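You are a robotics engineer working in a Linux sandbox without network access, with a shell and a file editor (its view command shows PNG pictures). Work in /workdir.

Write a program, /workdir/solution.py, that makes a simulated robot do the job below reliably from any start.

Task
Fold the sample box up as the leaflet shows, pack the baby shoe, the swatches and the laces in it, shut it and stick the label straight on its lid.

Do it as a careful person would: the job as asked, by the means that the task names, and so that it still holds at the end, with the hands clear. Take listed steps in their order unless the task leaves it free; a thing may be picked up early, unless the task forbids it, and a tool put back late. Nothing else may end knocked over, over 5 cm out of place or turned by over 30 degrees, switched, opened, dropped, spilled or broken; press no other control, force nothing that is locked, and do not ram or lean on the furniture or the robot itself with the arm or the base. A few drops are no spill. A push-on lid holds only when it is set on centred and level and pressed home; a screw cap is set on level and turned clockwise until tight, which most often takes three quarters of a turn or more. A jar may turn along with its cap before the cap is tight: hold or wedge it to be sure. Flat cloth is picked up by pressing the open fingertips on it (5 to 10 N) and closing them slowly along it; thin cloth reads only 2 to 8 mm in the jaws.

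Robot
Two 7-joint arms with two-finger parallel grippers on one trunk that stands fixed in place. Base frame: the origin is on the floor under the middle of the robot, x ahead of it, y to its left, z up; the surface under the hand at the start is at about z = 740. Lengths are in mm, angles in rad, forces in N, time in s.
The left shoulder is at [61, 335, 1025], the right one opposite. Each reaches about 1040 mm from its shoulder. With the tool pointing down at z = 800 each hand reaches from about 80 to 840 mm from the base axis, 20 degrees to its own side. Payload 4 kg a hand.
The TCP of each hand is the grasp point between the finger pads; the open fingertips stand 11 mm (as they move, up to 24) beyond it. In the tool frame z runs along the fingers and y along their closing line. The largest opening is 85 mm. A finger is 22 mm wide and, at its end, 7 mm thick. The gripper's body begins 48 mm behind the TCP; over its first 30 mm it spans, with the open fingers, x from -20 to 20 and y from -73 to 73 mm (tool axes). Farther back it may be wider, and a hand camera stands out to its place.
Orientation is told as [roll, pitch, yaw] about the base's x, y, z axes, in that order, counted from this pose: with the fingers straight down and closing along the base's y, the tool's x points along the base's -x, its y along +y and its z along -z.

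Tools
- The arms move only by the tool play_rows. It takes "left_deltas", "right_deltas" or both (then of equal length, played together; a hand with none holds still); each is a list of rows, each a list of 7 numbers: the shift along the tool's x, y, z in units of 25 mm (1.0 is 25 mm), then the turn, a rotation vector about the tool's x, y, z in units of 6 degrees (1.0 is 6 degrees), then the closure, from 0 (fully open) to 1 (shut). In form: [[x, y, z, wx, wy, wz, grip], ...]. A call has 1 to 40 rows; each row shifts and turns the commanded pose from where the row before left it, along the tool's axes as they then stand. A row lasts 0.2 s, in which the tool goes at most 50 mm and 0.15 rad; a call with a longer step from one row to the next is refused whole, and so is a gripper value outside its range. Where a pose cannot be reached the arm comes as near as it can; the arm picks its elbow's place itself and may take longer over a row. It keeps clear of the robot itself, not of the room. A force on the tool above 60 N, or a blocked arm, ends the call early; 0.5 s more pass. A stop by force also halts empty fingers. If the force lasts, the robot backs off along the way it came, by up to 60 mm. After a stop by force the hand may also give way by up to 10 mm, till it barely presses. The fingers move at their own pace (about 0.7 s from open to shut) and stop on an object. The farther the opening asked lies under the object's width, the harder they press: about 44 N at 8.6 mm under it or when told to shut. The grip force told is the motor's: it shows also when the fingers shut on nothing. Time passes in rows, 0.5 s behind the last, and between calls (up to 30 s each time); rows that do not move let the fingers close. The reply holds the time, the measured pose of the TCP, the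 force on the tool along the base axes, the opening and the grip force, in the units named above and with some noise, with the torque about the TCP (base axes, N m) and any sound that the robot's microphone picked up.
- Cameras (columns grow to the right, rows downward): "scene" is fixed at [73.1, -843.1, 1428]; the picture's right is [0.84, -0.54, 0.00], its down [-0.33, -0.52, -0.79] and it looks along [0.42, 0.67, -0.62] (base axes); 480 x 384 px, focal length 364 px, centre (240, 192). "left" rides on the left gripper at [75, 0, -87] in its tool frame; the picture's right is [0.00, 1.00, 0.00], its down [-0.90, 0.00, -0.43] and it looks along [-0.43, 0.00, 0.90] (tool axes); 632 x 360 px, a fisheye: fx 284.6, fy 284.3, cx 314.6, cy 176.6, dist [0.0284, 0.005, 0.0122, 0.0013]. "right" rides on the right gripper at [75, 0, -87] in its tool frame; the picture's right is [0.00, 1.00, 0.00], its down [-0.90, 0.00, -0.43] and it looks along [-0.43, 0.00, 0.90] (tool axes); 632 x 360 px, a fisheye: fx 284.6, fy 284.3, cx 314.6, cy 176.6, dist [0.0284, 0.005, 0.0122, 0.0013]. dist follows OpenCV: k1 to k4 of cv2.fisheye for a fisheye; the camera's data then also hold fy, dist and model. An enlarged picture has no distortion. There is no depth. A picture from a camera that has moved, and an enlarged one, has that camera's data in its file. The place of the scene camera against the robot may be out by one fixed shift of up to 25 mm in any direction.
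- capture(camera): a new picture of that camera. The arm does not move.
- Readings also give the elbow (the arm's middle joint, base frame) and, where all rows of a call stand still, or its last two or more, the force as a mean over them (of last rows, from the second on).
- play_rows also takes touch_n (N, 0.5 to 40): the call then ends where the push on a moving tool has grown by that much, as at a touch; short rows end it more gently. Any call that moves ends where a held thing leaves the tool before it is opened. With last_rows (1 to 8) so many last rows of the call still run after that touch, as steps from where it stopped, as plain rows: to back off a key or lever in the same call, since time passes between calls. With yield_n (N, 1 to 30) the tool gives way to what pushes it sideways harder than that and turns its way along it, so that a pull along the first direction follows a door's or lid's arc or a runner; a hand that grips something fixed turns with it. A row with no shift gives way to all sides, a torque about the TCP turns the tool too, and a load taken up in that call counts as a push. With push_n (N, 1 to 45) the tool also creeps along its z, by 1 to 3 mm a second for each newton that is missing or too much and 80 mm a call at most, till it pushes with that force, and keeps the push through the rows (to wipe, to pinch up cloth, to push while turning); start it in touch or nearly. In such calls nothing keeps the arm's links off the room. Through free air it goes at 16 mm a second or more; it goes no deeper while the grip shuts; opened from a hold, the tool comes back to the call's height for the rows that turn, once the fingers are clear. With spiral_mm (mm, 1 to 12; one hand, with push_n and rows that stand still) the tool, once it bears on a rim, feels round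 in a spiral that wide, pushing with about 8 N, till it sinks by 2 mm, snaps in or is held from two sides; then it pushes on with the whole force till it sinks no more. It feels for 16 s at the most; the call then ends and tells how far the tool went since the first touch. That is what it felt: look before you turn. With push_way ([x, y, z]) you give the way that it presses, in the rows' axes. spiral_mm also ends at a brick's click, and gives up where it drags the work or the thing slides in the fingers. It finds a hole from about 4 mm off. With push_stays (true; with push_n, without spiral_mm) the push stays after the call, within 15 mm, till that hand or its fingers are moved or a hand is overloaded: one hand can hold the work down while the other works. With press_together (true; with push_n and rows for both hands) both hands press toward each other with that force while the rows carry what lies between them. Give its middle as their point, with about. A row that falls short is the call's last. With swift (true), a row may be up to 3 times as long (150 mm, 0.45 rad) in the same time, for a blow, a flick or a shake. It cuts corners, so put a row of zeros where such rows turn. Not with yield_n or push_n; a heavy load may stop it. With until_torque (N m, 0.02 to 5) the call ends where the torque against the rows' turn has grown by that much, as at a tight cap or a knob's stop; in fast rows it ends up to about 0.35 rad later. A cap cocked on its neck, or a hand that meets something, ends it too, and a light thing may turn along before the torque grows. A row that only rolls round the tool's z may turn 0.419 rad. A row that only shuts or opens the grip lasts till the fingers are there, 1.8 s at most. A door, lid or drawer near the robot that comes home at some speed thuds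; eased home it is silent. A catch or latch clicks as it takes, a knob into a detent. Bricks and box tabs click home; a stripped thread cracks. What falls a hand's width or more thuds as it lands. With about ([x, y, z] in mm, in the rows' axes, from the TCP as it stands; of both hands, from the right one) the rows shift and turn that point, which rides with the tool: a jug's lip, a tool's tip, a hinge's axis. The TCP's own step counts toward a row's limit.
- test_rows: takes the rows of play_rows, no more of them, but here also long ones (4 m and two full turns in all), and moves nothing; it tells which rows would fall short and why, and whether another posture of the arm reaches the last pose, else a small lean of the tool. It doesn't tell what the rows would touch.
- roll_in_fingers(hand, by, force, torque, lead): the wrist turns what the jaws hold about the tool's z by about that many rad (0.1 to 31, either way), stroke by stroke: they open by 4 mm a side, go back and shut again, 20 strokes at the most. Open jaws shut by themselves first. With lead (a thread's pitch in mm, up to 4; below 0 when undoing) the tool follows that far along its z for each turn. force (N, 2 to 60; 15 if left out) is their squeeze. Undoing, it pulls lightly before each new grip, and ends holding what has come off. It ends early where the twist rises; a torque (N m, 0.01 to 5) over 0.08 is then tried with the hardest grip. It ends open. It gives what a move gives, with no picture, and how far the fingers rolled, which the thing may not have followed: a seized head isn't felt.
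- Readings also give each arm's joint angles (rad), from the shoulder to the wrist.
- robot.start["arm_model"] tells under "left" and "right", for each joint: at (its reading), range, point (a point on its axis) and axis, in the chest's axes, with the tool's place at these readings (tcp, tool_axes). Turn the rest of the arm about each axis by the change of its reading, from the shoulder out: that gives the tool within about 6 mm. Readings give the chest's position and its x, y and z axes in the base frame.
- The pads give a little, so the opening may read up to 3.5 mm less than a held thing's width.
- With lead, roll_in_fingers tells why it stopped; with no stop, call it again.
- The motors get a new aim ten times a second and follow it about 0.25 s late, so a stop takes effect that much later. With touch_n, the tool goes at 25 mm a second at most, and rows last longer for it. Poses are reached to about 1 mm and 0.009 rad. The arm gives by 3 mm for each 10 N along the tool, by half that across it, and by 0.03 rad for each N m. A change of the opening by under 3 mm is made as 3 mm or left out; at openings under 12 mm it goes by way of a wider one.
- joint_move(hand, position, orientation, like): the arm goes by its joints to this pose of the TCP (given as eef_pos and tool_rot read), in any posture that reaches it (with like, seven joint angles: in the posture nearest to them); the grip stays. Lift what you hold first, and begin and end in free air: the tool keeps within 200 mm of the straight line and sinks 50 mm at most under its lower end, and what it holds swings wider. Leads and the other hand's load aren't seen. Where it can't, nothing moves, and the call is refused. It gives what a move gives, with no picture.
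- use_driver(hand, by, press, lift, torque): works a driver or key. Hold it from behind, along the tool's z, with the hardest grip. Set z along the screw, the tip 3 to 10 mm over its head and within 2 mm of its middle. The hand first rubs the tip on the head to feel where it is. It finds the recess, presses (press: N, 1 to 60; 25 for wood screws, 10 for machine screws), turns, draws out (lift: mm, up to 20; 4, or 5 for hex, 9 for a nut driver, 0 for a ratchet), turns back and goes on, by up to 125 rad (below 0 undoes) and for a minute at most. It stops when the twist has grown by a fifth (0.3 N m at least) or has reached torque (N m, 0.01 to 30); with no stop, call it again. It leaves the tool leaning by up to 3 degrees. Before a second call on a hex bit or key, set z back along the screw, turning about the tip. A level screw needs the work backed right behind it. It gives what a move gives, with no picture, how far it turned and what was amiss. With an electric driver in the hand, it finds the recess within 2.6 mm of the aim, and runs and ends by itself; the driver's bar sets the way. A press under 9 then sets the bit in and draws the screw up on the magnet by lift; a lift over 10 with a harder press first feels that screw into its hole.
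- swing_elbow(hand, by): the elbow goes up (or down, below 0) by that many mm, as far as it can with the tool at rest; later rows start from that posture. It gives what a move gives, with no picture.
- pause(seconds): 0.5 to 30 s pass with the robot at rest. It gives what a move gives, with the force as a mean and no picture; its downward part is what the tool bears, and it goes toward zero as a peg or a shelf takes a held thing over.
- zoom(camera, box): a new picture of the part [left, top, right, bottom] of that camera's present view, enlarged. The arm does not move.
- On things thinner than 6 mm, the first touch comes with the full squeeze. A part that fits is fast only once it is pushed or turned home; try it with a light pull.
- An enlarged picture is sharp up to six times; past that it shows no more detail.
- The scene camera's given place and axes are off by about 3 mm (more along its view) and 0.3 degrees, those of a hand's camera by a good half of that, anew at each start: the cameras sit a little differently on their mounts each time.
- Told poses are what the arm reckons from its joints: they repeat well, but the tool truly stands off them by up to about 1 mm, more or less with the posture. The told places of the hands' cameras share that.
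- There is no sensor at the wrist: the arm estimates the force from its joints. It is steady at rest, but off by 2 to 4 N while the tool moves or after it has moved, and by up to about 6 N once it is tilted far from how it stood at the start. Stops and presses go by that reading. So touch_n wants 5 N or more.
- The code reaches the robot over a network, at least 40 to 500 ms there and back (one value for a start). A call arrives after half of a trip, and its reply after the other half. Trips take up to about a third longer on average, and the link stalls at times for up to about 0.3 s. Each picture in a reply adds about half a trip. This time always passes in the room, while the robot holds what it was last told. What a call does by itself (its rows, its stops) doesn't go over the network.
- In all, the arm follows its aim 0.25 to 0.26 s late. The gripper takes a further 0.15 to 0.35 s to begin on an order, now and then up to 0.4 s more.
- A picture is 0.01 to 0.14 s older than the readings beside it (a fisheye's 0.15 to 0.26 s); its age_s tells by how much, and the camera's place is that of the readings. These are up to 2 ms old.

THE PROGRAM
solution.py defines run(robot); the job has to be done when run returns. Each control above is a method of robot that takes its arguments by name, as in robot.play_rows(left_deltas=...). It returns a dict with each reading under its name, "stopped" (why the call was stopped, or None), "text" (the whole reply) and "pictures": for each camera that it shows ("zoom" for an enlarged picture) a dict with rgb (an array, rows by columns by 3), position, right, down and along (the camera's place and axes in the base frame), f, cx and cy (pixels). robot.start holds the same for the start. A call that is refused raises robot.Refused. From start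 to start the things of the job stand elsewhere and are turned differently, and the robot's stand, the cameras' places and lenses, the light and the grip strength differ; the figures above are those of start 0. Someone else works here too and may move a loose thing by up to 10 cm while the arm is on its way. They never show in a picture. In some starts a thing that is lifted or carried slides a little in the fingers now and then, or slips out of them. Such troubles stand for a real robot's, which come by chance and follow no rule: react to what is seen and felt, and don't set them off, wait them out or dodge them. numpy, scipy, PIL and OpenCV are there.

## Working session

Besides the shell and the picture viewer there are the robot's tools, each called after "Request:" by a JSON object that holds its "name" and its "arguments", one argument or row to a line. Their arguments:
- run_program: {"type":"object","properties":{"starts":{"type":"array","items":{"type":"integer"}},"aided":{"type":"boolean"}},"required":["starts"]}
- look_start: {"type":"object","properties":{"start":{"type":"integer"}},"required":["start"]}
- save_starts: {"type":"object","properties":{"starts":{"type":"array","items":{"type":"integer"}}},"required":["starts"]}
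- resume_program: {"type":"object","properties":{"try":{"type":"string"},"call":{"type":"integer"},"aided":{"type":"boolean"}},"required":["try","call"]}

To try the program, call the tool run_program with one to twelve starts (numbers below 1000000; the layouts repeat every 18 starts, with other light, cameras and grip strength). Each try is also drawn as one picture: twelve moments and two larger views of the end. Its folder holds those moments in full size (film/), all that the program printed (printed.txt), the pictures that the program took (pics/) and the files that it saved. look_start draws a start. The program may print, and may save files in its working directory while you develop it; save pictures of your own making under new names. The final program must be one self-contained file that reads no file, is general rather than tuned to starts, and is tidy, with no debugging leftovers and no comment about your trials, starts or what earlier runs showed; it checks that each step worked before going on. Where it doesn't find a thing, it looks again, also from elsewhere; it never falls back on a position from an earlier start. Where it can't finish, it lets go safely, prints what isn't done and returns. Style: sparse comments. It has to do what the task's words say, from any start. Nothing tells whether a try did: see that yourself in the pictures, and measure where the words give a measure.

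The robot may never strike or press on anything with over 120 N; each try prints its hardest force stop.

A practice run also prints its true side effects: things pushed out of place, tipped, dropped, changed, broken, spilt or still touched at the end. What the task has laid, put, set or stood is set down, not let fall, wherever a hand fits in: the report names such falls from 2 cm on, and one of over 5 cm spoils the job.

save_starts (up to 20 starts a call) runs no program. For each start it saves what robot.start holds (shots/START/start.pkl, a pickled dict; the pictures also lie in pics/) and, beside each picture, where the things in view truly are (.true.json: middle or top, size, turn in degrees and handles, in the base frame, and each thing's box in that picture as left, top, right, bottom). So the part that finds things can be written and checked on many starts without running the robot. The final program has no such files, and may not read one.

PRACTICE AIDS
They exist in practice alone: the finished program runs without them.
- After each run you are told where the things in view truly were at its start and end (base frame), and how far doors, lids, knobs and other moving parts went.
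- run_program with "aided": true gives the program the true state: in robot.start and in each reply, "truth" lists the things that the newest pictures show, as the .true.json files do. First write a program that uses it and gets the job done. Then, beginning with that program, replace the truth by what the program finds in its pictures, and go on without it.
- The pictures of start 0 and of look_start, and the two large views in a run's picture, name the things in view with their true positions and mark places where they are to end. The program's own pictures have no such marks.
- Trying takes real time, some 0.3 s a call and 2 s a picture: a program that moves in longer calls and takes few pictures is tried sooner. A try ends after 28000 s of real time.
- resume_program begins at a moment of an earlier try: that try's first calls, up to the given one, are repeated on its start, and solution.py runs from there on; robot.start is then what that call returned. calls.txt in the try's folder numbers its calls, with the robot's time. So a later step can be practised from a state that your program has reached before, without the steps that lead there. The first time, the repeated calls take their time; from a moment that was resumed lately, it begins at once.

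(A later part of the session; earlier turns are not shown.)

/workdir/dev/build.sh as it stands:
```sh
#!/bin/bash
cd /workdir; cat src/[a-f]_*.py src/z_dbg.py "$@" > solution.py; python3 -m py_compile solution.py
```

Request:
{"name": "resume_program", "arguments": {
  "try": "064_start420",
  "call": 23,
  "aided": true
}}

```text
start 420: the program ran to its end; ended at 165 s after 56 calls; force stops 0; side effects: sample box lid is still touched; sample box left dust is still touched; picture: runs/071_start420/film.png
truly, at the start (base frame, mm): sample box middle [490.0, -49.0, 741.0], turned -69.0 degrees; baby shoe middle [459.0, -343.0, 762.0], turned 76.0 degrees; sample box inside top [493.0, -48.0, 743.0], turned -69.0 degrees; swatches middle [716.0, -307.0, 748.0], turned 154.0 degrees; laces middle [569.0, 400.0, 749.0], turned 6.0 degrees; label middle [738.0, 260.0, 815.0], turned -95.0 degrees; sample box left back ear middle [537.0, 96.0, 741.0], turned to 0.0 degrees (shut 90.0, open 0.0); sample box left inner wall middle [416.0, 138.0, 741.0], turned to 0.0 degrees (shut 90.0, open 0.0); sample box left wall top middle [430.0, 104.0, 741.0], turned to 0.0 degrees (shut 90.0, open 0.0); sample box left outer wall middle [443.0, 69.0, 741.0], turned to 0.0 degrees (shut 90.0, open 0.0); sample box left lid wing middle [633.0, 122.0, 741.0], turned to 0.0 degrees (shut 90.0, open 0.0); sample box back wall middle [581.0, -14.0, 741.0], turned to -0.0 degrees (shut 90.0, open 0.0); sample box right front ear middle [443.0, -195.0, 741.0], turned to -0.0 degrees (shut 90.0, open 0.0); sample box right inner wall middle [563.0, -237.0, 741.0], turned to 0.0 degrees (shut 90.0, open 0.0); sample box right wall top middle [550.0, -203.0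, 741.0], turned to 0.0 degrees (shut 90.0, open 0.0); sample box right outer wall middle [536.0, -168.0, 741.0], turned to 0.0 degrees (shut 90.0, open 0.0)
truly, at the end (base frame, mm): sample box middle [462.0, 18.0, 742.0], turned -90.0 degrees; baby shoe middle [459.0, -343.0, 762.0], turned 76.0 degrees; sample box inside top [466.0, 18.0, 743.0], turned -90.0 degrees; swatches middle [716.0, -307.0, 748.0], turned 154.0 degrees; laces middle [569.0, 400.0, 749.0], turned 6.0 degrees; label middle [738.0, 260.0, 815.0], turned -95.0 degrees; sample box left lid wing middle [555.0, 125.0, 868.0], turned to -0.3 degrees (shut 90.0, open 0.0); sample box tuck flap middle [590.0, 18.0, 953.0], turned to 0.2 degrees (shut 90.0, open 0.0); sample box lid middle [555.0, 18.0, 867.0], turned to -18.6 degrees (shut 90.0, open 0.0); sample box right wall top middle [462.0, -147.0, 742.0], turned to 0.1 degrees (shut 90.0, open 0.0); sample box right lid wing middle [556.0, -90.0, 868.0], turned to -1.3 degrees (shut 90.0, open 0.0); sample box right inner wall middle [462.0, -184.0, 742.0], turned to 0.1 degrees (shut 90.0, open 0.0); sample box right front ear middle [420.0, -71.0, 779.0], turned to 92.1 degrees (shut 90.0, open 0.0); sample box right outer wall middle [462.0, -110.0, 742.0], turned to 0.0 degrees (shut 90.0, open 0.0); sample box right back ear middle [500.0, -69.0, 776.0], turned to 95.4 degrees (shut 90.0, open 0.0); sample box left back ear middle [529.0, 137.0, 774.0], turned to -0.2 degrees (shut 90.0, open 0.0)
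truly, parts that move: sample box left back ear turns from 90 (shut) to 0 (open) degrees: 0 at the start, -0.2 to 0 on the way, -0.2 at the end; sample box left inner wall turns from 90 (shut) to 0 (open) degrees: 0 at the start, -0.1 to 0 on the way, -0.1 at the end; sample box left wall top turns from 90 (shut) to 0 (open) degrees: 0 at the start, -0.2 to 0 on the way, -0.1 at the end; sample box left outer wall turns from 90 (shut) to 0 (open) degrees: 0 at the start, 0 to 0.2 on the way, 0 at the end; sample box left lid wing turns from 90 (shut) to 0 (open) degrees: 0 at the start, -0.8 to 0 on the way, -0.3 at the end; sample box back wall turns from 90 (shut) to 0 (open) degrees: -0 at the start, -0.7 to 130.8 on the way, 86.1 at the end; sample box right front ear turns from 90 (shut) to 0 (open) degrees: -0 at the start, -11.2 to 166.7 on the way, 92.1 at the end; sample box right inner wall turns from 90 (shut) to 0 (open) degrees: 0 at the start, -0.1 to 0.1 on the way, 0.1 at the end
enough
```

```bash
cd /workdir; cat runs/071_start420/log.txt | cut -c1-200 | grep -v carried; cat runs/071_start420/printed.txt | tail -20
```

```text
   spot blank 0.76 (500.0,-35.0,24.0) T(499,-37,24)
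   spot blank 0.77 (500.0,-40.0,24.0) T(499,-37,24)
   spot baby shoe 0.95 (461.0,-332.2,168.0) T(459,-343,166)
   spot swatches 0.90 (715.9,-306.5,-114.0) T(716,-307,-116)
   spot laces 0.85 (569.7,400.8,6.0) T(569,400,6)
   spot boot 0.85 (587.0,-448.0,2.0) T(583,-458,-180)
   spot label 0.92 (738.0,261.0,-4.0) T(738,260,-5)
   survey 4 380.00 (500.2,-36.1,23.8) [-1.0, -0.5, -0.2, -0.1, -0.1, 0.1] [1.0, 1.8, 1.8, -0.3, 0.1, -0.0] 
   place -11.64 465.00 20.00 0 30.00 319.90 618.86 
   blank (501.9,-33.7,23.2) 50 73 57 T(499,-37,24)
front at 21 t86 box-4,-2,1/0 F29
peeled t91 r[-82.4 -50.0 65.2] d[3 -0 0] f[-2 -0 -1] e31 j22,34,-9|7,42,77 box-4,-2,1/0 F83
front at 39 t95 box-4,-2,1/0 F44
pinched 64 t100 r[-85.3 -50.1 39.4] d[2 0 1] f[-2 -3 -1] e-37 j43,31,14|17,-11,62 w3.3 box-4,-2,1/0 F65
lid t112 r[-94.7 -49.8 335.3] d[-1 -0 -1] f[1 -3 -0] e8 j62,1,-19|55,66,-18 w2.6 l[219.9 61.6 191.7] d[0 0 -1] f[-1 -2 1] e55 j-12,81,-19|-66,94,-166 w2.6 box-4,-2,0/22 F20
   spot shape 0.6 0.83 (465.6,16.0,-0.2) T(464,17,0)
box t148 box-2,1,0/0 B88
ear t155 r[-47.0 -46.6 14.3] d[0 0 -0] f[1 -2 1] e160 j-6,53,-42|12,28,146 box-3,1,0/0 F79 Lid-20 RFe167
ear t163 r[44.4 -46.0 13.2] d[2 -0 1] f[-2 -3 -0] e96 j5,46,-25|16,0,143 box-4,2,0/0 RFe92 RBe172
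enough
```

```bash
cd /workdir; dev/build.sh; cd dev; NEAR=12 OMP_NUM_THREADS=1 timeout 500 python3 dry.py 0 6 2>&1 | tail -5
```

```text
== 0 t481 calls 189 [[460, -130, 0, 15, 300, 613], [390, -140, -12, 18, 291, 655]] psi 75 [[-222, 0, 32], [-14, 0, 35], [-14, 0, 35], [52, 0, 49]]
== 6 t480 calls 189 [[463, 10, 0, 30, 319, 616], [463, 10, -6, 30, 289, 624]] psi 65 [[-194, -12, 14], [-26, 0, 93], [-26, 0, 23], [96, 0, 59]]
```

Request:
{"name": "run_program", "arguments": {
  "starts": [427,428,429,430,431,432,433,434,435,436,437,438],
  "aided": true
}}

```text
start 427: the program ran to its end; ended at 654 s after 315 calls; force stops 0; side effects: none; picture: runs/072_start427/film.png
truly, at the start (base frame, mm): sample box middle [376.0, -65.0, 741.0], turned -94.0 degrees; baby shoe middle [333.0, -393.0, 762.0], turned 62.0 degrees; sample box inside top [380.0, -65.0, 743.0], turned -94.0 degrees; swatches middle [458.0, -433.0, 748.0], turned 109.0 degrees; laces middle [290.0, 190.0, 749.0], turned 91.0 degrees; label middle [482.0, 254.0, 815.0], turned -123.0 degrees; sample box left back ear middle [481.0, 46.0, 741.0], turned to 0.0 degrees (shut 90.0, open 0.0); leaflet middle [738.0, -459.0, 873.0], turned -90.0 degrees; sample box left outer wall middle [385.0, 62.0, 741.0], turned to 0.0 degrees (shut 90.0, open 0.0); sample box left wall top middle [388.0, 99.0, 741.0], turned to 0.0 degrees (shut 90.0, open 0.0); sample box left inner wall middle [391.0, 136.0, 741.0], turned to 0.0 degrees (shut 90.0, open 0.0); label feeder middle [513.0, 234.0, 777.0], turned -123.0 degrees; football boot middle [433.0, -558.0, 775.0], turned 90.0 degrees; sample box right inner wall middle [360.0, -266.0, 741.0], turned to 0.0 degrees (shut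 90.0, open 0.0); sample box right back ear middle [463.0, -191.0, 741.0], turned to 0.0 degrees (shut 90.0, open 0.0); sample box left lid wing middle [579.0, 27.0, 741.0], turned to 0.0 degrees (shut 90.0, open 0.0)
truly, at the end (base frame, mm): sample box inside top [470.0, -88.0, 743.0], turned -94.0 degrees; label middle [473.0, -108.0, 809.0], turned -94.0 degrees; label feeder middle [513.0, 234.0, 777.0], turned -123.0 degrees; sample box right wall top middle [460.0, -177.0, 810.0], turned to 82.4 degrees (shut 90.0, open 0.0); sample box right outer wall middle [459.0, -181.0, 776.0], turned to 89.6 degrees (shut 90.0, open 0.0); sample box right lid wing middle [461.0, -164.0, 782.0], turned to 101.7 degrees (shut 90.0, open 0.0); leaflet middle [738.0, -459.0, 873.0], turned -90.0 degrees; sample box lid middle [466.0, -87.0, 807.0], turned to 91.1 degrees (shut 90.0, open 0.0); football boot middle [433.0, -558.0, 775.0], turned 90.0 degrees; sample box back wall middle [529.0, -92.0, 776.0], turned to 91.1 degrees (shut 90.0, open 0.0); sample box tuck flap middle [404.0, -83.0, 774.0], turned to 88.6 degrees (shut 90.0, open 0.0); sample box front wall middle [401.0, -83.0, 775.0], turned to 89.3 degrees (shut 90.0, open 0.0); sample box left wall top middle [472.0, 3.0, 810.0], turned to 79.8 degrees (shut 90.0, open 0.0); sample box left lid wing middle [471.0, -11.0, 782.0], turned to 103.2 degrees (shut 90.0, open 0.0); sample box left inner wall middle [471.0, -1.0, 777.0], turned to 99.5 degrees (shut 90.0, open 0.0); sample box left outer wall middle [472.0, 6.0, 776.0], turned to 89.7 degrees (shut 90.0, open 0.0)
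truly, parts that move: sample box left back ear turns from 90 (shut) to 0 (open) degrees: 0 at the start, 0 to 171.5 on the way, 89.6 at the end; sample box left outer wall turns from 90 (shut) to 0 (open) degrees: 0 at the start, -0.1 to 90.4 on the way, 89.7 at the end; sample box left wall top turns from 90 (shut) to 0 (open) degrees: 0 at the start, -0.1 to 80.4 on the way, 79.8 at the end; sample box left inner wall turns from 90 (shut) to 0 (open) degrees: 0 at the start, -0.1 to 137.4 on the way, 99.5 at the end; sample box right inner wall turns from 90 (shut) to 0 (open) degrees: 0 at the start, 0 to 133 on the way, 97 at the end; sample box right back ear turns from 90 (shut) to 0 (open) degrees: 0 at the start, 0 to 172 on the way, 89.6 at the end; sample box left lid wing turns from 90 (shut) to 0 (open) degrees: 0 at the start, -1.4 to 172 on the way, 103.2 at the end; sample box right lid wing turns from 90 (shut) to 0 (open) degrees: 0 at the start, -1.4 to 172 on the way, 101.7 at the end

start 428: the program ran to its end; ended at 638 s after 306 calls; force stops 0; side effects: none; picture: runs/072_start428/film.png
truly, at the start (base frame, mm): sample box middle [499.0, 30.0, 741.0], turned -87.0 degrees; baby shoe middle [430.0, -272.0, 762.0], turned 92.0 degrees; sample box inside top [503.0, 31.0, 743.0], turned -87.0 degrees; swatches middle [657.0, -300.0, 748.0], turned 6.0 degrees; laces middle [415.0, 345.0, 749.0], turned -164.0 degrees; label middle [535.0, 403.0, 815.0], turned -80.0 degrees; sample box right inner wall middle [511.0, -171.0, 741.0], turned to 0.0 degrees (shut 90.0, open 0.0); sample box right wall top middle [509.0, -134.0, 741.0], turned to 0.0 degrees (shut 90.0, open 0.0); sample box left inner wall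 middle [487.0, 232.0, 741.0], turned to 0.0 degrees (shut 90.0, open 0.0); sample box right outer wall middle [506.0, -97.0, 741.0], turned to 0.0 degrees (shut 90.0, open 0.0); sample box left wall top middle [489.0, 195.0, 741.0], turned to 0.0 degrees (shut 90.0, open 0.0); sample box left outer wall middle [491.0, 158.0, 741.0], turned to 0.0 degrees (shut 90.0, open 0.0); sample box right front ear middle [409.0, -94.0, 741.0], turned to -0.0 degrees (shut 90.0, open 0.0); sample box right back ear middle [602.0, -82.0, 741.0], turned to 0.0 degrees (shut 90.0, open 0.0); label feeder middle [572.0, 410.0, 777.0], turned -80.0 degrees; sample box left front ear middle [395.0, 143.0, 741.0], turned to -0.0 degrees (shut 90.0, open 0.0)
truly, at the end (base frame, mm): label middle [500.0, 16.0, 809.0], turned -90.0 degrees; label feeder middle [572.0, 410.0, 777.0], turned -80.0 degrees; football boot middle [533.0, -408.0, 775.0], turned 90.0 degrees; sample box left wall top middle [495.0, 130.0, 810.0], turned to 81.2 degrees (shut 90.0, open 0.0); sample box left outer wall middle [495.0, 134.0, 776.0], turned to 89.7 degrees (shut 90.0, open 0.0); sample box left inner wall middle [495.0, 126.0, 777.0], turned to 98.1 degrees (shut 90.0, open 0.0); sample box left lid wing middle [495.0, 116.0, 782.0], turned to 103.2 degrees (shut 90.0, open 0.0); sample box right wall top middle [498.0, -50.0, 810.0], turned to 85.6 degrees (shut 90.0, open 0.0); sample box lid middle [497.0, 40.0, 807.0], turned to 91.1 degrees (shut 90.0, open 0.0); sample box right outer wall middle [498.0, -53.0, 776.0], turned to 89.6 degrees (shut 90.0, open 0.0); sample box right inner wall middle [498.0, -46.0, 777.0], turned to 93.8 degrees (shut 90.0, open 0.0); leaflet middle [839.0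, -325.0, 873.0], turned -90.0 degrees; shoe jack middle [575.0, -649.0, 793.0], turned 180.0 degrees; sample box back wall middle [560.0, 41.0, 776.0], turned to 91.0 degrees (shut 90.0, open 0.0); sample box front wall middle [432.0, 39.0, 775.0], turned to 89.3 degrees (shut 90.0, open 0.0)
truly, parts that move: sample box right inner wall turns from 90 (shut) to 0 (open) degrees: 0 at the start, 0 to 135.4 on the way, 93.8 at the end; sample box right wall top turns from 90 (shut) to 0 (open) degrees: 0 at the start, 0 to 88.2 on the way, 85.6 at the end; sample box left inner wall turns from 90 (shut) to 0 (open) degrees: 0 at the start, 0 to 135.4 on the way, 98.1 at the end; sample box right outer wall turns from 90 (shut) to 0 (open) degrees: 0 at the start, -1.9 to 90.4 on the way, 89.6 at the end; sample box left wall top turns from 90 (shut) to 0 (open) degrees: 0 at the start, 0 to 87.2 on the way, 81.2 at the end; sample box left outer wall turns from 90 (shut) to 0 (open) degrees: 0 at the start, -0.1 to 90.4 on the way, 89.7 at the end; sample box right front ear turns from 90 (shut) to 0 (open) degrees: -0 at the start, -11.5 to 166.4 on the way, 89.6 at the end; sample box right back ear turns from 90 (shut) to 0 (open) degrees: 0 at the start, 0 to 172 on the way, 89.6 at the end

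start 429: the program ran to its end; ended at 597 s after 306 calls; force stops 0; side effects: none; picture: runs/072_start429/film.png
truly, at the start (base frame, mm): sample box middle [467.0, 13.0, 741.0], turned -80.0 degrees; baby shoe middle [415.0, -290.0, 762.0], turned -107.0 degrees; sample box inside top [471.0, 13.0, 743.0], turned -80.0 degrees; swatches middle [553.0, -281.0, 748.0], turned 145.0 degrees; laces middle [466.0, 315.0, 749.0], turned 51.0 degrees; label middle [586.0, 327.0, 815.0], turned -86.0 degrees; sample box left inner wall middle [432.0, 211.0, 741.0], turned to 0.0 degrees (shut 90.0, open 0.0); sample box left wall top middle [438.0, 175.0, 741.0], turned to 0.0 degrees (shut 90.0, open 0.0); label feeder middle [623.0, 330.0, 777.0], turned -86.0 degrees; sample box right inner wall middle [502.0, -186.0, 741.0], turned to 0.0 degrees (shut 90.0, open 0.0); sample box left back ear middle [542.0, 146.0, 741.0], turned to 0.0 degrees (shut 90.0, open 0.0); sample box left outer wall middle [445.0, 138.0, 741.0], turned to 0.0 degrees (shut 90.0, open 0.0); sample box right wall top middle [495.0, -150.0, 741.0], turned to 0.0 degrees (shut 90.0, open 0.0); sample box right outer wall middle [489.0, -113.0, 741.0], turned to 0.0 degrees (shut 90.0, open 0.0); sample box right front ear middle [392.0, -121.0, 741.0], turned to -0.0 degrees (shut 90.0, open 0.0); sample box right back ear middle [583.0, -88.0, 741.0], turned to 0.0 degrees (shut 90.0, open 0.0)
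truly, at the end (base frame, mm): label middle [503.0, -19.0, 809.0], turned -89.0 degrees; label feeder middle [623.0, 330.0, 777.0], turned -86.0 degrees; football boot middle [483.0, -458.0, 775.0], turned 90.0 degrees; leaflet middle [776.0, -361.0, 873.0], turned -91.0 degrees; sample box left wall top middle [498.0, 95.0, 810.0], turned to 85.3 degrees (shut 90.0, open 0.0); sample box right wall top middle [499.0, -86.0, 810.0], turned to 84.3 degrees (shut 90.0, open 0.0); sample box left outer wall middle [498.0, 98.0, 776.0], turned to 89.6 degrees (shut 90.0, open 0.0); sample box right outer wall middle [499.0, -89.0, 776.0], turned to 89.6 degrees (shut 90.0, open 0.0); sample box left inner wall middle [498.0, 91.0, 777.0], turned to 94.1 degrees (shut 90.0, open 0.0); sample box right inner wall middle [499.0, -82.0, 777.0], turned to 95.1 degrees (shut 90.0, open 0.0); sample box left lid wing middle [498.0, 81.0, 782.0], turned to 103.2 degrees (shut 90.0, open 0.0); sample box lid middle [499.0, 4.0, 807.0], turned to 91.1 degrees (shut 90.0, open 0.0); shoe jack middle [525.0, -699.0, 793.0], turned 180.0 degrees; sample box back wall middle [562.0, 5.0, 776.0], turned to 91.0 degrees (shut 90.0, open 0.0); sample box front wall middle [434.0, 4.0, 775.0], turned to 89.3 degrees (shut 90.0, open 0.0)
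truly, parts that move: sample box left inner wall turns from 90 (shut) to 0 (open) degrees: 0 at the start, 0 to 136.7 on the way, 94.1 at the end; sample box left wall top turns from 90 (shut) to 0 (open) degrees: 0 at the start, 0 to 87.4 on the way, 85.3 at the end; sample box right inner wall turns from 90 (shut) to 0 (open) degrees: 0 at the start, 0 to 132 on the way, 95.1 at the end; sample box left back ear turns from 90 (shut) to 0 (open) degrees: 0 at the start, 0 to 172 on the way, 89.6 at the end; sample box left outer wall turns from 90 (shut) to 0 (open) degrees: 0 at the start, -0.1 to 90.4 on the way, 89.6 at the end; sample box right wall top turns from 90 (shut) to 0 (open) degrees: 0 at the start, -0.2 to 87.1 on the way, 84.3 at the end; sample box right outer wall turns from 90 (shut) to 0 (open) degrees: 0 at the start, -1.9 to 90.4 on the way, 89.6 at the end; sample box right front ear turns from 90 (shut) to 0 (open) degrees: -0 at the start, -12.3 to 168.3 on the way, 89.6 at the end

start 430: the program ran to its end; ended at 615 s after 305 calls; force stops 0; side effects: none; picture: runs/072_start430/film.png
truly, at the start (base frame, mm): sample box middle [439.0, 88.0, 741.0], turned -99.0 degrees; baby shoe middle [424.0, -257.0, 762.0], turned 57.0 degrees; sample box inside top [443.0, 87.0, 743.0], turned -99.0 degrees; swatches middle [594.0, -205.0, 748.0], turned -57.0 degrees; laces middle [503.0, 417.0, 749.0], turned -94.0 degrees; label middle [643.0, 293.0, 815.0], turned -97.0 degrees; sample box right back ear middle [515.0, -45.0, 741.0], turned to 0.0 degrees (shut 90.0, open 0.0); sample box right lid wing middle [614.0, -50.0, 741.0], turned to 0.0 degrees (shut 90.0, open 0.0); sample box left inner wall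 middle [472.0, 287.0, 741.0], turned to 0.0 degrees (shut 90.0, open 0.0); sample box right wall top middle [412.0, -75.0, 741.0], turned to 0.0 degrees (shut 90.0, open 0.0); sample box right outer wall middle [418.0, -38.0, 741.0], turned to 0.0 degrees (shut 90.0, open 0.0); sample box right inner wall middle [406.0, -111.0, 741.0], turned to 0.0 degrees (shut 90.0, open 0.0); sample box left wall top middle [466.0, 251.0, 741.0], turned to 0.0 degrees (shut 90.0, open 0.0); sample box left outer wall middle [460.0, 214.0, 741.0], turned to 0.0 degrees (shut 90.0, open 0.0); sample box back wall middle [536.0, 72.0, 741.0], turned to -0.0 degrees (shut 90.0, open 0.0); sample box lid middle [631.0, 56.0, 741.0], turned to -0.0 degrees (shut 90.0, open 0.0)
truly, at the end (base frame, mm): label middle [426.0, 81.0, 809.0], turned -86.0 degrees; football boot middle [533.0, -408.0, 775.0], turned 90.0 degrees; sample box left wall top middle [414.0, 193.0, 810.0], turned to 85.8 degrees (shut 90.0, open 0.0); sample box left inner wall middle [414.0, 189.0, 776.0], turned to 93.6 degrees (shut 90.0, open 0.0); label feeder middle [679.0, 289.0, 777.0], turned -97.0 degrees; sample box lid middle [419.0, 103.0, 807.0], turned to 91.1 degrees (shut 90.0, open 0.0); sample box back wall middle [482.0, 106.0, 776.0], turned to 91.0 degrees (shut 90.0, open 0.0); leaflet middle [821.0, -311.0, 873.0], turned -95.0 degrees; sample box front wall middle [355.0, 99.0, 775.0], turned to 89.4 degrees (shut 90.0, open 0.0); sample box right wall top middle [424.0, 13.0, 810.0], turned to 84.8 degrees (shut 90.0, open 0.0); sample box right inner wall middle [424.0, 16.0, 777.0], turned to 94.6 degrees (shut 90.0, open 0.0); sample box right outer wall middle [424.0, 9.0, 776.0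], turned to 89.6 degrees (shut 90.0, open 0.0)
truly, parts that move: sample box right back ear turns from 90 (shut) to 0 (open) degrees: 0 at the start, -1.6 to 172 on the way, 89.6 at the end; sample box right lid wing turns from 90 (shut) to 0 (open) degrees: 0 at the start, -1.5 to 172 on the way, 101.6 at the end; sample box left inner wall turns from 90 (shut) to 0 (open) degrees: 0 at the start, 0 to 134 on the way, 93.6 at the end; sample box right wall top turns from 90 (shut) to 0 (open) degrees: 0 at the start, 0 to 87.2 on the way, 84.8 at the end; sample box right outer wall turns from 90 (shut) to 0 (open) degrees: 0 at the start, -1.9 to 90.5 on the way, 89.6 at the end; sample box right inner wall turns from 90 (shut) to 0 (open) degrees: 0 at the start, 0 to 132.1 on the way, 94.6 at the end; sample box left wall top turns from 90 (shut) to 0 (open) degrees: 0 at the start, 0 to 87.6 on the way, 85.8 at the end; sample box left outer wall turns from 90 (shut) to 0 (open) degrees: 0 at the start, -0.1 to 90.4 on the way, 89.6 at the end

start 431: the program ran to its end; ended at 647 s after 287 calls; force stops 0; side effects: none; picture: runs/072_start431/film.png
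truly, at the start (base frame, mm): sample box middle [431.0, -31.0, 741.0], turned -104.0 degrees; baby shoe middle [469.0, -397.0, 762.0], turned -71.0 degrees; sample box inside top [434.0, -32.0, 743.0], turned -104.0 degrees; swatches middle [608.0, -370.0, 748.0], turned 114.0 degrees; laces middle [358.0, 311.0, 749.0], turned -166.0 degrees; label middle [589.0, 220.0, 815.0], turned -106.0 degrees; label feeder middle [624.0, 210.0, 777.0], turned -106.0 degrees; sample box left wall top middle [469.0, 129.0, 741.0], turned to 0.0 degrees (shut 90.0, open 0.0); sample box left back ear middle [552.0, 61.0, 741.0], turned to 0.0 degrees (shut 90.0, open 0.0); sample box left inner wall middle [478.0, 165.0, 741.0], turned to 0.0 degrees (shut 90.0, open 0.0); sample box left outer wall middle [461.0, 93.0, 741.0], turned to 0.0 degrees (shut 90.0, open 0.0); sample box left lid wing middle [646.0, 27.0, 741.0], turned to 0.0 degrees (shut 90.0, open 0.0); sample box right back ear middle [497.0, -170.0, 741.0], turned to 0.0 degrees (shut 90.0, open 0.0); sample box left front ear middle [365.0, 107.0, 741.0], turned to -0.0 degrees (shut 90.0, open 0.0); sample box back wall middle [526.0, -55.0, 741.0], turned to -0.0 degrees (shut 90.0, open 0.0); sample box right wall top middle [392.0, -192.0, 741.0], turned to 0.0 degrees (shut 90.0, open 0.0)
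truly, at the end (base frame, mm): label middle [431.0, -72.0, 809.0], turned -96.0 degrees; football boot middle [483.0, -508.0, 775.0], turned 90.0 degrees; label feeder middle [624.0, 210.0, 777.0], turned -106.0 degrees; sample box right wall top middle [420.0, -139.0, 810.0], turned to 78.3 degrees (shut 90.0, open 0.0); sample box right outer wall middle [419.0, -142.0, 776.0], turned to 89.7 degrees (shut 90.0, open 0.0); sample box right inner wall middle [420.0, -135.0, 777.0], turned to 101.0 degrees (shut 90.0, open 0.0); sample box right lid wing middle [422.0, -125.0, 782.0], turned to 101.9 degrees (shut 90.0, open 0.0); leaflet middle [779.0, -409.0, 873.0], turned -85.0 degrees; sample box lid middle [430.0, -49.0, 807.0], turned to 91.1 degrees (shut 90.0, open 0.0); sample box back wall middle [492.0, -56.0, 776.0], turned to 91.0 degrees (shut 90.0, open 0.0); sample box left wall top middle [439.0, 41.0, 810.0], turned to 78.4 degrees (shut 90.0, open 0.0); sample box left outer wall middle [439.0, 44.0, 776.0], turned to 89.7 degrees (shut 90.0, open 0.0); sample box left inner wall middle [438.0, 37.0, 777.0], turned to 100.9 degrees (shut 90.0, open 0.0); sample box left lid wing middle [438.0, 27.0, 782.0], turned to 103.2 degrees (shut 90.0, open 0.0); sample box front wall middle [365.0, -42.0, 775.0], turned to 89.4 degrees (shut 90.0, open 0.0); shoe jack middle [525.0, -749.0, 793.0], turned -180.0 degrees
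truly, parts that move: sample box left wall top turns from 90 (shut) to 0 (open) degrees: 0 at the start, 0 to 86.3 on the way, 78.4 at the end; sample box left back ear turns from 90 (shut) to 0 (open) degrees: 0 at the start, 0 to 172 on the way, 89.6 at the end; sample box left inner wall turns from 90 (shut) to 0 (open) degrees: 0 at the start, 0 to 136.2 on the way, 100.9 at the end; sample box left outer wall turns from 90 (shut) to 0 (open) degrees: 0 at the start, -0.1 to 90.4 on the way, 89.7 at the end; sample box left lid wing turns from 90 (shut) to 0 (open) degrees: 0 at the start, -1.4 to 172 on the way, 103.2 at the end; sample box right back ear turns from 90 (shut) to 0 (open) degrees: 0 at the start, -0.1 to 172 on the way, 89.6 at the end; sample box left front ear turns from 90 (shut) to 0 (open) degrees: -0 at the start, -0 to 172 on the way, 89.6 at the end; sample box back wall turns from 90 (shut) to 0 (open) degrees: -0 at the start, -0.7 to 133.9 on the way, 91 at the end

start 432: the program ran to its end; ended at 1083 s after 531 calls; force stops 0; side effects: none; picture: runs/072_start432/film.png
truly, at the start (base frame, mm): sample box middle [514.0, -91.0, 741.0], turned -85.0 degrees; baby shoe middle [385.0, -427.0, 762.0], turned -132.0 degrees; sample box inside top [518.0, -90.0, 743.0], turned -85.0 degrees; swatches middle [559.0, -394.0, 748.0], turned 166.0 degrees; laces middle [342.0, 80.0, 749.0], turned 142.0 degrees; label middle [548.0, 233.0, 815.0], turned -120.0 degrees; sample box left outer wall middle [502.0, 36.0, 741.0], turned to 0.0 degrees (shut 90.0, open 0.0); sample box left wall top middle [498.0, 73.0, 741.0], turned to 0.0 degrees (shut 90.0, open 0.0); sample box left front ear middle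 [406.0, 18.0, 741.0], turned to -0.0 degrees (shut 90.0, open 0.0); sample box left inner wall middle [495.0, 110.0, 741.0], turned to 0.0 degrees (shut 90.0, open 0.0); sample box left back ear middle [599.0, 37.0, 741.0], turned to 0.0 degrees (shut 90.0, open 0.0); sample box front wall middle [417.0, -100.0, 741.0], turned to 0.0 degrees (shut 90.0, open 0.0); label feeder middle [580.0, 214.0, 777.0], turned -120.0 degrees; sample box back wall middle [612.0, -81.0, 741.0], turned to -0.0 degrees (shut 90.0, open 0.0); football boot middle [483.0, -558.0, 775.0], turned 90.0 degrees; sample box right inner wall middle [533.0, -292.0, 741.0], turned to 0.0 degrees (shut 90.0, open 0.0)
truly, at the end (base frame, mm): sample box middle [386.0, -141.0, 741.0], turned -102.0 degrees; baby shoe middle [411.0, -151.0, 765.0], turned -9.0 degrees; sample box inside top [390.0, -142.0, 743.0], turned -102.0 degrees; swatches middle [359.0, -134.0, 751.0], turned 168.0 degrees; laces middle [335.0, 166.0, 749.0], turned 138.0 degrees; label middle [548.0, 233.0, 815.0], turned -120.0 degrees; sample box tuck flap middle [511.0, -168.0, 952.0], turned to 0.2 degrees (shut 90.0, open 0.0); sample box right lid wing middle [452.0, -265.0, 867.0], turned to -1.0 degrees (shut 90.0, open 0.0); sample box lid middle [474.0, -160.0, 867.0], turned to -22.9 degrees (shut 90.0, open 0.0); sample box right wall top middle [367.0, -229.0, 810.0], turned to 83.9 degrees (shut 90.0, open 0.0); sample box right outer wall middle [367.0, -232.0, 776.0], turned to 89.6 degrees (shut 90.0, open 0.0); sample box right inner wall middle [368.0, -225.0, 777.0], turned to 95.4 degrees (shut 90.0, open 0.0); sample box left lid wing middle [498.0, -55.0, 867.0], turned to -1.3 degrees (shut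 90.0, open 0.0); sample box back wall middle [449.0, -154.0, 776.0], turned to 89.2 degrees (shut 90.0, open 0.0); sample box left wall top middle [405.0, -53.0, 810.0], turned to 79.9 degrees (shut 90.0, open 0.0); sample box front wall middle [323.0, -127.0, 775.0], turned to 89.3 degrees (shut 90.0, open 0.0)
truly, parts that move: sample box left outer wall turns from 90 (shut) to 0 (open) degrees: 0 at the start, -0.1 to 90.4 on the way, 89.7 at the end; sample box left wall top turns from 90 (shut) to 0 (open) degrees: 0 at the start, 0 to 79.9 on the way, 79.9 at the end; sample box left front ear turns from 90 (shut) to 0 (open) degrees: -0 at the start, -0 to 172 on the way, 89.6 at the end; sample box left inner wall turns from 90 (shut) to 0 (open) degrees: 0 at the start, 0 to 136.1 on the way, 99.4 at the end; sample box left back ear turns from 90 (shut) to 0 (open) degrees: 0 at the start, -0.1 to 172 on the way, 89.6 at the end; sample box front wall turns from 90 (shut) to 0 (open) degrees: 0 at the start, 0 to 142.2 on the way, 89.3 at the end; sample box back wall turns from 90 (shut) to 0 (open) degrees: -0 at the start, -0.8 to 132.1 on the way, 89.2 at the end; sample box right inner wall turns from 90 (shut) to 0 (open) degrees: 0 at the start, 0 to 134.4 on the way, 95.4 at the end
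Stopped: the laces cannot be got into the box. Not done: packing the laces, shutting the box, labelling it.
The hands could not be drawn back: right hand out of reach, approached as far as the arm can: row 1 (row 1: joint 6, 7 at its end (1 is at the shoulder); short by 29.0 mm and 0.017 rad).

start 433: the program ran to its end; ended at 706 s after 379 calls; force stops 0; side effects: none; picture: runs/072_start433/film.png
truly, at the start (base frame, mm): sample box middle [467.0, 71.0, 741.0], turned -92.0 degrees; baby shoe middle [435.0, -240.0, 762.0], turned 10.0 degrees; sample box inside top [471.0, 70.0, 743.0], turned -92.0 degrees; swatches middle [554.0, -246.0, 748.0], turned -8.0 degrees; laces middle [346.0, 261.0, 749.0], turned 169.0 degrees; label middle [607.0, 314.0, 815.0], turned -95.0 degrees; sample box left inner wall middle [474.0, 272.0, 741.0], turned to 0.0 degrees (shut 90.0, open 0.0); sample box left wall top middle [473.0, 235.0, 741.0], turned to 0.0 degrees (shut 90.0, open 0.0); sample box left outer wall middle [472.0, 198.0, 741.0], turned to 0.0 degrees (shut 90.0, open 0.0); sample box right wall top middle [461.0, -94.0, 741.0], turned to 0.0 degrees (shut 90.0, open 0.0); sample box right inner wall middle [459.0, -131.0, 741.0], turned to 0.0 degrees (shut 90.0, open 0.0); label feeder middle [644.0, 311.0, 777.0], turned -95.0 degrees; sample box right outer wall middle [462.0, -57.0, 741.0], turned to 0.0 degrees (shut 90.0, open 0.0); sample box left front ear middle [375.0, 193.0, 741.0], turned to -0.0 degrees (shut 90.0, open 0.0); sample box left back ear middle [568.0, 186.0, 741.0], turned to 0.0 degrees (shut 90.0, open 0.0); sample box right front ear middle [366.0, -44.0, 741.0], turned to -0.0 degrees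 (shut 90.0, open 0.0)
truly, at the end (base frame, mm): label middle [485.0, 14.0, 809.0], turned -89.0 degrees; football boot middle [483.0, -408.0, 775.0], turned 90.0 degrees; label feeder middle [644.0, 311.0, 777.0], turned -95.0 degrees; sample box left wall top middle [479.0, 125.0, 810.0], turned to 83.1 degrees (shut 90.0, open 0.0); sample box left outer wall middle [479.0, 128.0, 776.0], turned to 89.6 degrees (shut 90.0, open 0.0); sample box left inner wall middle [479.0, 121.0, 777.0], turned to 96.2 degrees (shut 90.0, open 0.0); sample box left lid wing middle [479.0, 111.0, 782.0], turned to 103.2 degrees (shut 90.0, open 0.0); leaflet middle [780.0, -317.0, 873.0], turned -89.0 degrees; sample box right wall top middle [482.0, -56.0, 810.0], turned to 83.6 degrees (shut 90.0, open 0.0); sample box right outer wall middle [482.0, -59.0, 776.0], turned to 89.6 degrees (shut 90.0, open 0.0); sample box right inner wall middle [482.0, -52.0, 777.0], turned to 95.8 degrees (shut 90.0, open 0.0); sample box lid middle [481.0, 35.0, 807.0], turned to 91.1 degrees (shut 90.0, open 0.0); shoe jack middle [525.0, -649.0, 793.0], turned 180.0 degrees; sample box back wall middle [544.0, 36.0, 776.0], turned to 91.0 degrees (shut 90.0, open 0.0); sample box front wall middle [416.0, 33.0, 775.0], turned to 89.4 degrees (shut 90.0, open 0.0)
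truly, parts that move: sample box left inner wall turns from 90 (shut) to 0 (open) degrees: 0 at the start, 0 to 135.3 on the way, 96.2 at the end; sample box left wall top turns from 90 (shut) to 0 (open) degrees: 0 at the start, 0 to 86.1 on the way, 83.1 at the end; sample box left outer wall turns from 90 (shut) to 0 (open) degrees: 0 at the start, 0 to 90.4 on the way, 89.6 at the end; sample box right wall top turns from 90 (shut) to 0 (open) degrees: 0 at the start, 0 to 86.5 on the way, 83.6 at the end; sample box right inner wall turns from 90 (shut) to 0 (open) degrees: 0 at the start, 0 to 132.4 on the way, 95.8 at the end; sample box right outer wall turns from 90 (shut) to 0 (open) degrees: 0 at the start, -2 to 90.4 on the way, 89.6 at the end; sample box left front ear turns from 90 (shut) to 0 (open) degrees: -0 at the start, -0 to 172 on the way, 89.6 at the end; sample box left back ear turns from 90 (shut) to 0 (open) degrees: 0 at the start, 0 to 172 on the way, 89.6 at the end

start 434: the program ran to its end; ended at 604 s after 296 calls; force stops 0; side effects: none; picture: runs/072_start434/film.png
truly, at the start (base frame, mm): sample box middle [400.0, 37.0, 741.0], turned -74.0 degrees; baby shoe middle [383.0, -278.0, 762.0], turned -141.0 degrees; sample box inside top [404.0, 38.0, 743.0], turned -74.0 degrees; swatches middle [563.0, -266.0, 748.0], turned -74.0 degrees; laces middle [315.0, 320.0, 749.0], turned -136.0 degrees; label middle [537.0, 310.0, 815.0], turned -63.0 degrees; sample box right inner wall middle [455.0, -157.0, 741.0], turned to 0.0 degrees (shut 90.0, open 0.0); sample box right wall top middle [445.0, -122.0, 741.0], turned to 0.0 degrees (shut 90.0, open 0.0); label feeder middle [569.0, 327.0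, 777.0], turned -63.0 degrees; sample box right outer wall middle [435.0, -86.0, 741.0], turned to 0.0 degrees (shut 90.0, open 0.0); sample box right back ear middle [525.0, -51.0, 741.0], turned to 0.0 degrees (shut 90.0, open 0.0); sample box left back ear middle [460.0, 177.0, 741.0], turned to 0.0 degrees (shut 90.0, open 0.0); sample box left lid wing middle [558.0, 193.0, 741.0], turned to 0.0 degrees (shut 90.0, open 0.0); sample box right front ear middle [339.0, -104.0, 741.0], turned to -0.0 degrees (shut 90.0, open 0.0); sample box left outer wall middle [365.0, 159.0, 741.0], turned to 0.0 degrees (shut 90.0, open 0.0); sample box left wall top middle [355.0, 195.0, 741.0], turned to 0.0 degrees (shut 90.0, open 0.0)
truly, at the end (base frame, mm): label middle [463.0, -9.0, 809.0], turned -88.0 degrees; label feeder middle [569.0, 327.0, 777.0], turned -63.0 degrees; football boot middle [433.0, -458.0, 775.0], turned 90.0 degrees; leaflet middle [739.0, -375.0, 873.0], turned -90.0 degrees; sample box left wall top middle [457.0, 100.0, 810.0], turned to 80.2 degrees (shut 90.0, open 0.0); sample box right wall top middle [463.0, -80.0, 810.0], turned to 80.8 degrees (shut 90.0, open 0.0); sample box left outer wall middle [457.0, 104.0, 776.0], turned to 89.7 degrees (shut 90.0, open 0.0); sample box left inner wall middle [458.0, 97.0, 777.0], turned to 99.2 degrees (shut 90.0, open 0.0); sample box right outer wall middle [463.0, -83.0, 776.0], turned to 89.7 degrees (shut 90.0, open 0.0); sample box right inner wall middle [463.0, -76.0, 777.0], turned to 98.5 degrees (shut 90.0, open 0.0); sample box lid middle [461.0, 10.0, 807.0], turned to 91.1 degrees (shut 90.0, open 0.0); sample box back wall middle [524.0, 12.0, 776.0], turned to 91.0 degrees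 (shut 90.0, open 0.0); shoe jack middle [475.0, -699.0, 793.0], turned 180.0 degrees; sample box front wall middle [396.0, 8.0, 775.0], turned to 89.3 degrees (shut 90.0, open 0.0)
truly, parts that move: sample box right inner wall turns from 90 (shut) to 0 (open) degrees: 0 at the start, 0 to 133.4 on the way, 98.5 at the end; sample box right wall top turns from 90 (shut) to 0 (open) degrees: 0 at the start, 0 to 83 on the way, 80.8 at the end; sample box right outer wall turns from 90 (shut) to 0 (open) degrees: 0 at the start, -1.8 to 90.4 on the way, 89.7 at the end; sample box right back ear turns from 90 (shut) to 0 (open) degrees: 0 at the start, 0 to 172 on the way, 89.6 at the end; sample box left back ear turns from 90 (shut) to 0 (open) degrees: 0 at the start, 0 to 172 on the way, 89.6 at the end; sample box left lid wing turns from 90 (shut) to 0 (open) degrees: 0 at the start, -1.4 to 172 on the way, 103.2 at the end; sample box right front ear turns from 90 (shut) to 0 (open) degrees: -0 at the start, -9.9 to 170.2 on the way, 89.6 at the end; sample box left outer wall turns from 90 (shut) to 0 (open) degrees: 0 at the start, -0.1 to 90.4 on the way, 89.7 at the end

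start 435: the program ran to its end; ended at 639 s after 300 calls; force stops 0; side effects: none; picture: runs/072_start435/film.png
truly, at the start (base frame, mm): sample box middle [384.0, -5.0, 741.0], turned -86.0 degrees; baby shoe middle [252.0, -309.0, 762.0], turned 159.0 degrees; sample box inside top [388.0, -5.0, 743.0], turned -86.0 degrees; swatches middle [540.0, -271.0, 748.0], turned 115.0 degrees; laces middle [423.0, 364.0, 749.0], turned 156.0 degrees; label middle [555.0, 222.0, 815.0], turned -67.0 degrees; sample box right back ear middle [488.0, -117.0, 741.0], turned to 0.0 degrees (shut 90.0, open 0.0); sample box right inner wall middle [397.0, -206.0, 741.0], turned to 0.0 degrees (shut 90.0, open 0.0); sample box right wall top middle [395.0, -169.0, 741.0], turned to 0.0 degrees (shut 90.0, open 0.0); sample box right outer wall middle [392.0, -132.0, 741.0], turned to 0.0 degrees (shut 90.0, open 0.0); sample box right lid wing middle [586.0, -100.0, 741.0], turned to 0.0 degrees (shut 90.0, open 0.0); sample box left back ear middle [474.0, 120.0, 741.0], turned to 0.0 degrees (shut 90.0, open 0.0); sample box left wall top middle [374.0, 160.0, 741.0], turned to 0.0 degrees (shut 90.0, open 0.0); sample box left outer wall middle [377.0, 122.0, 741.0], turned to 0.0 degrees (shut 90.0, open 0.0); sample box left inner wall middle [372.0, 196.0, 741.0], turned to 0.0 degrees (shut 90.0, open 0.0); label feeder middle [589.0, 236.0, 777.0], turned -67.0 degrees
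truly, at the end (base frame, mm): label middle [391.0, -38.0, 809.0], turned -108.0 degrees; label feeder middle [589.0, 236.0, 777.0], turned -67.0 degrees; football boot middle [433.0, -458.0, 775.0], turned 90.0 degrees; leaflet middle [748.0, -372.0, 873.0], turned -89.0 degrees; sample box right wall top middle [365.0, -101.0, 810.0], turned to 78.5 degrees (shut 90.0, open 0.0); sample box left wall top middle [420.0, 71.0, 810.0], turned to 82.2 degrees (shut 90.0, open 0.0); sample box right outer wall middle [364.0, -104.0, 776.0], turned to 89.7 degrees (shut 90.0, open 0.0); sample box right inner wall middle [366.0, -97.0, 777.0], turned to 100.8 degrees (shut 90.0, open 0.0); sample box right lid wing middle [370.0, -88.0, 782.0], turned to 101.7 degrees (shut 90.0, open 0.0); sample box left outer wall middle [421.0, 74.0, 776.0], turned to 89.6 degrees (shut 90.0, open 0.0); sample box left inner wall middle [419.0, 67.0, 777.0], turned to 97.1 degrees (shut 90.0, open 0.0); sample box back wall middle [453.0, -34.0, 776.0], turned to 91.0 degrees (shut 90.0, open 0.0); sample box lid middle [393.0, -15.0, 807.0], turned to 91.1 degrees (shut 90.0, open 0.0); shoe jack middle [475.0, -699.0, 793.0], turned -180.0 degrees; sample box front wall middle [331.0, 4.0, 775.0], turned to 89.4 degrees (shut 90.0, open 0.0); light switch rocker middle [833.0, 550.0, 1193.0], turned to 7.0 degrees (shut -7.0, open 7.0)
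truly, parts that move: sample box right back ear turns from 90 (shut) to 0 (open) degrees: 0 at the start, 0 to 172 on the way, 89.6 at the end; sample box right inner wall turns from 90 (shut) to 0 (open) degrees: 0 at the start, 0 to 132 on the way, 100.8 at the end; sample box right wall top turns from 90 (shut) to 0 (open) degrees: 0 at the start, -0.1 to 81.3 on the way, 78.5 at the end; sample box right outer wall turns from 90 (shut) to 0 (open) degrees: 0 at the start, -2 to 90.4 on the way, 89.7 at the end; sample box right lid wing turns from 90 (shut) to 0 (open) degrees: 0 at the start, -1.6 to 172 on the way, 101.7 at the end; sample box left back ear turns from 90 (shut) to 0 (open) degrees: 0 at the start, 0 to 172 on the way, 89.6 at the end; sample box left wall top turns from 90 (shut) to 0 (open) degrees: 0 at the start, 0 to 85.9 on the way, 82.2 at the end; sample box left outer wall turns from 90 (shut) to 0 (open) degrees: 0 at the start, -0.1 to 90.4 on the way, 89.6 at the end

start 436: the program ran to its end; ended at 689 s after 316 calls; force stops 0; side effects: none; picture: runs/072_start436/film.png
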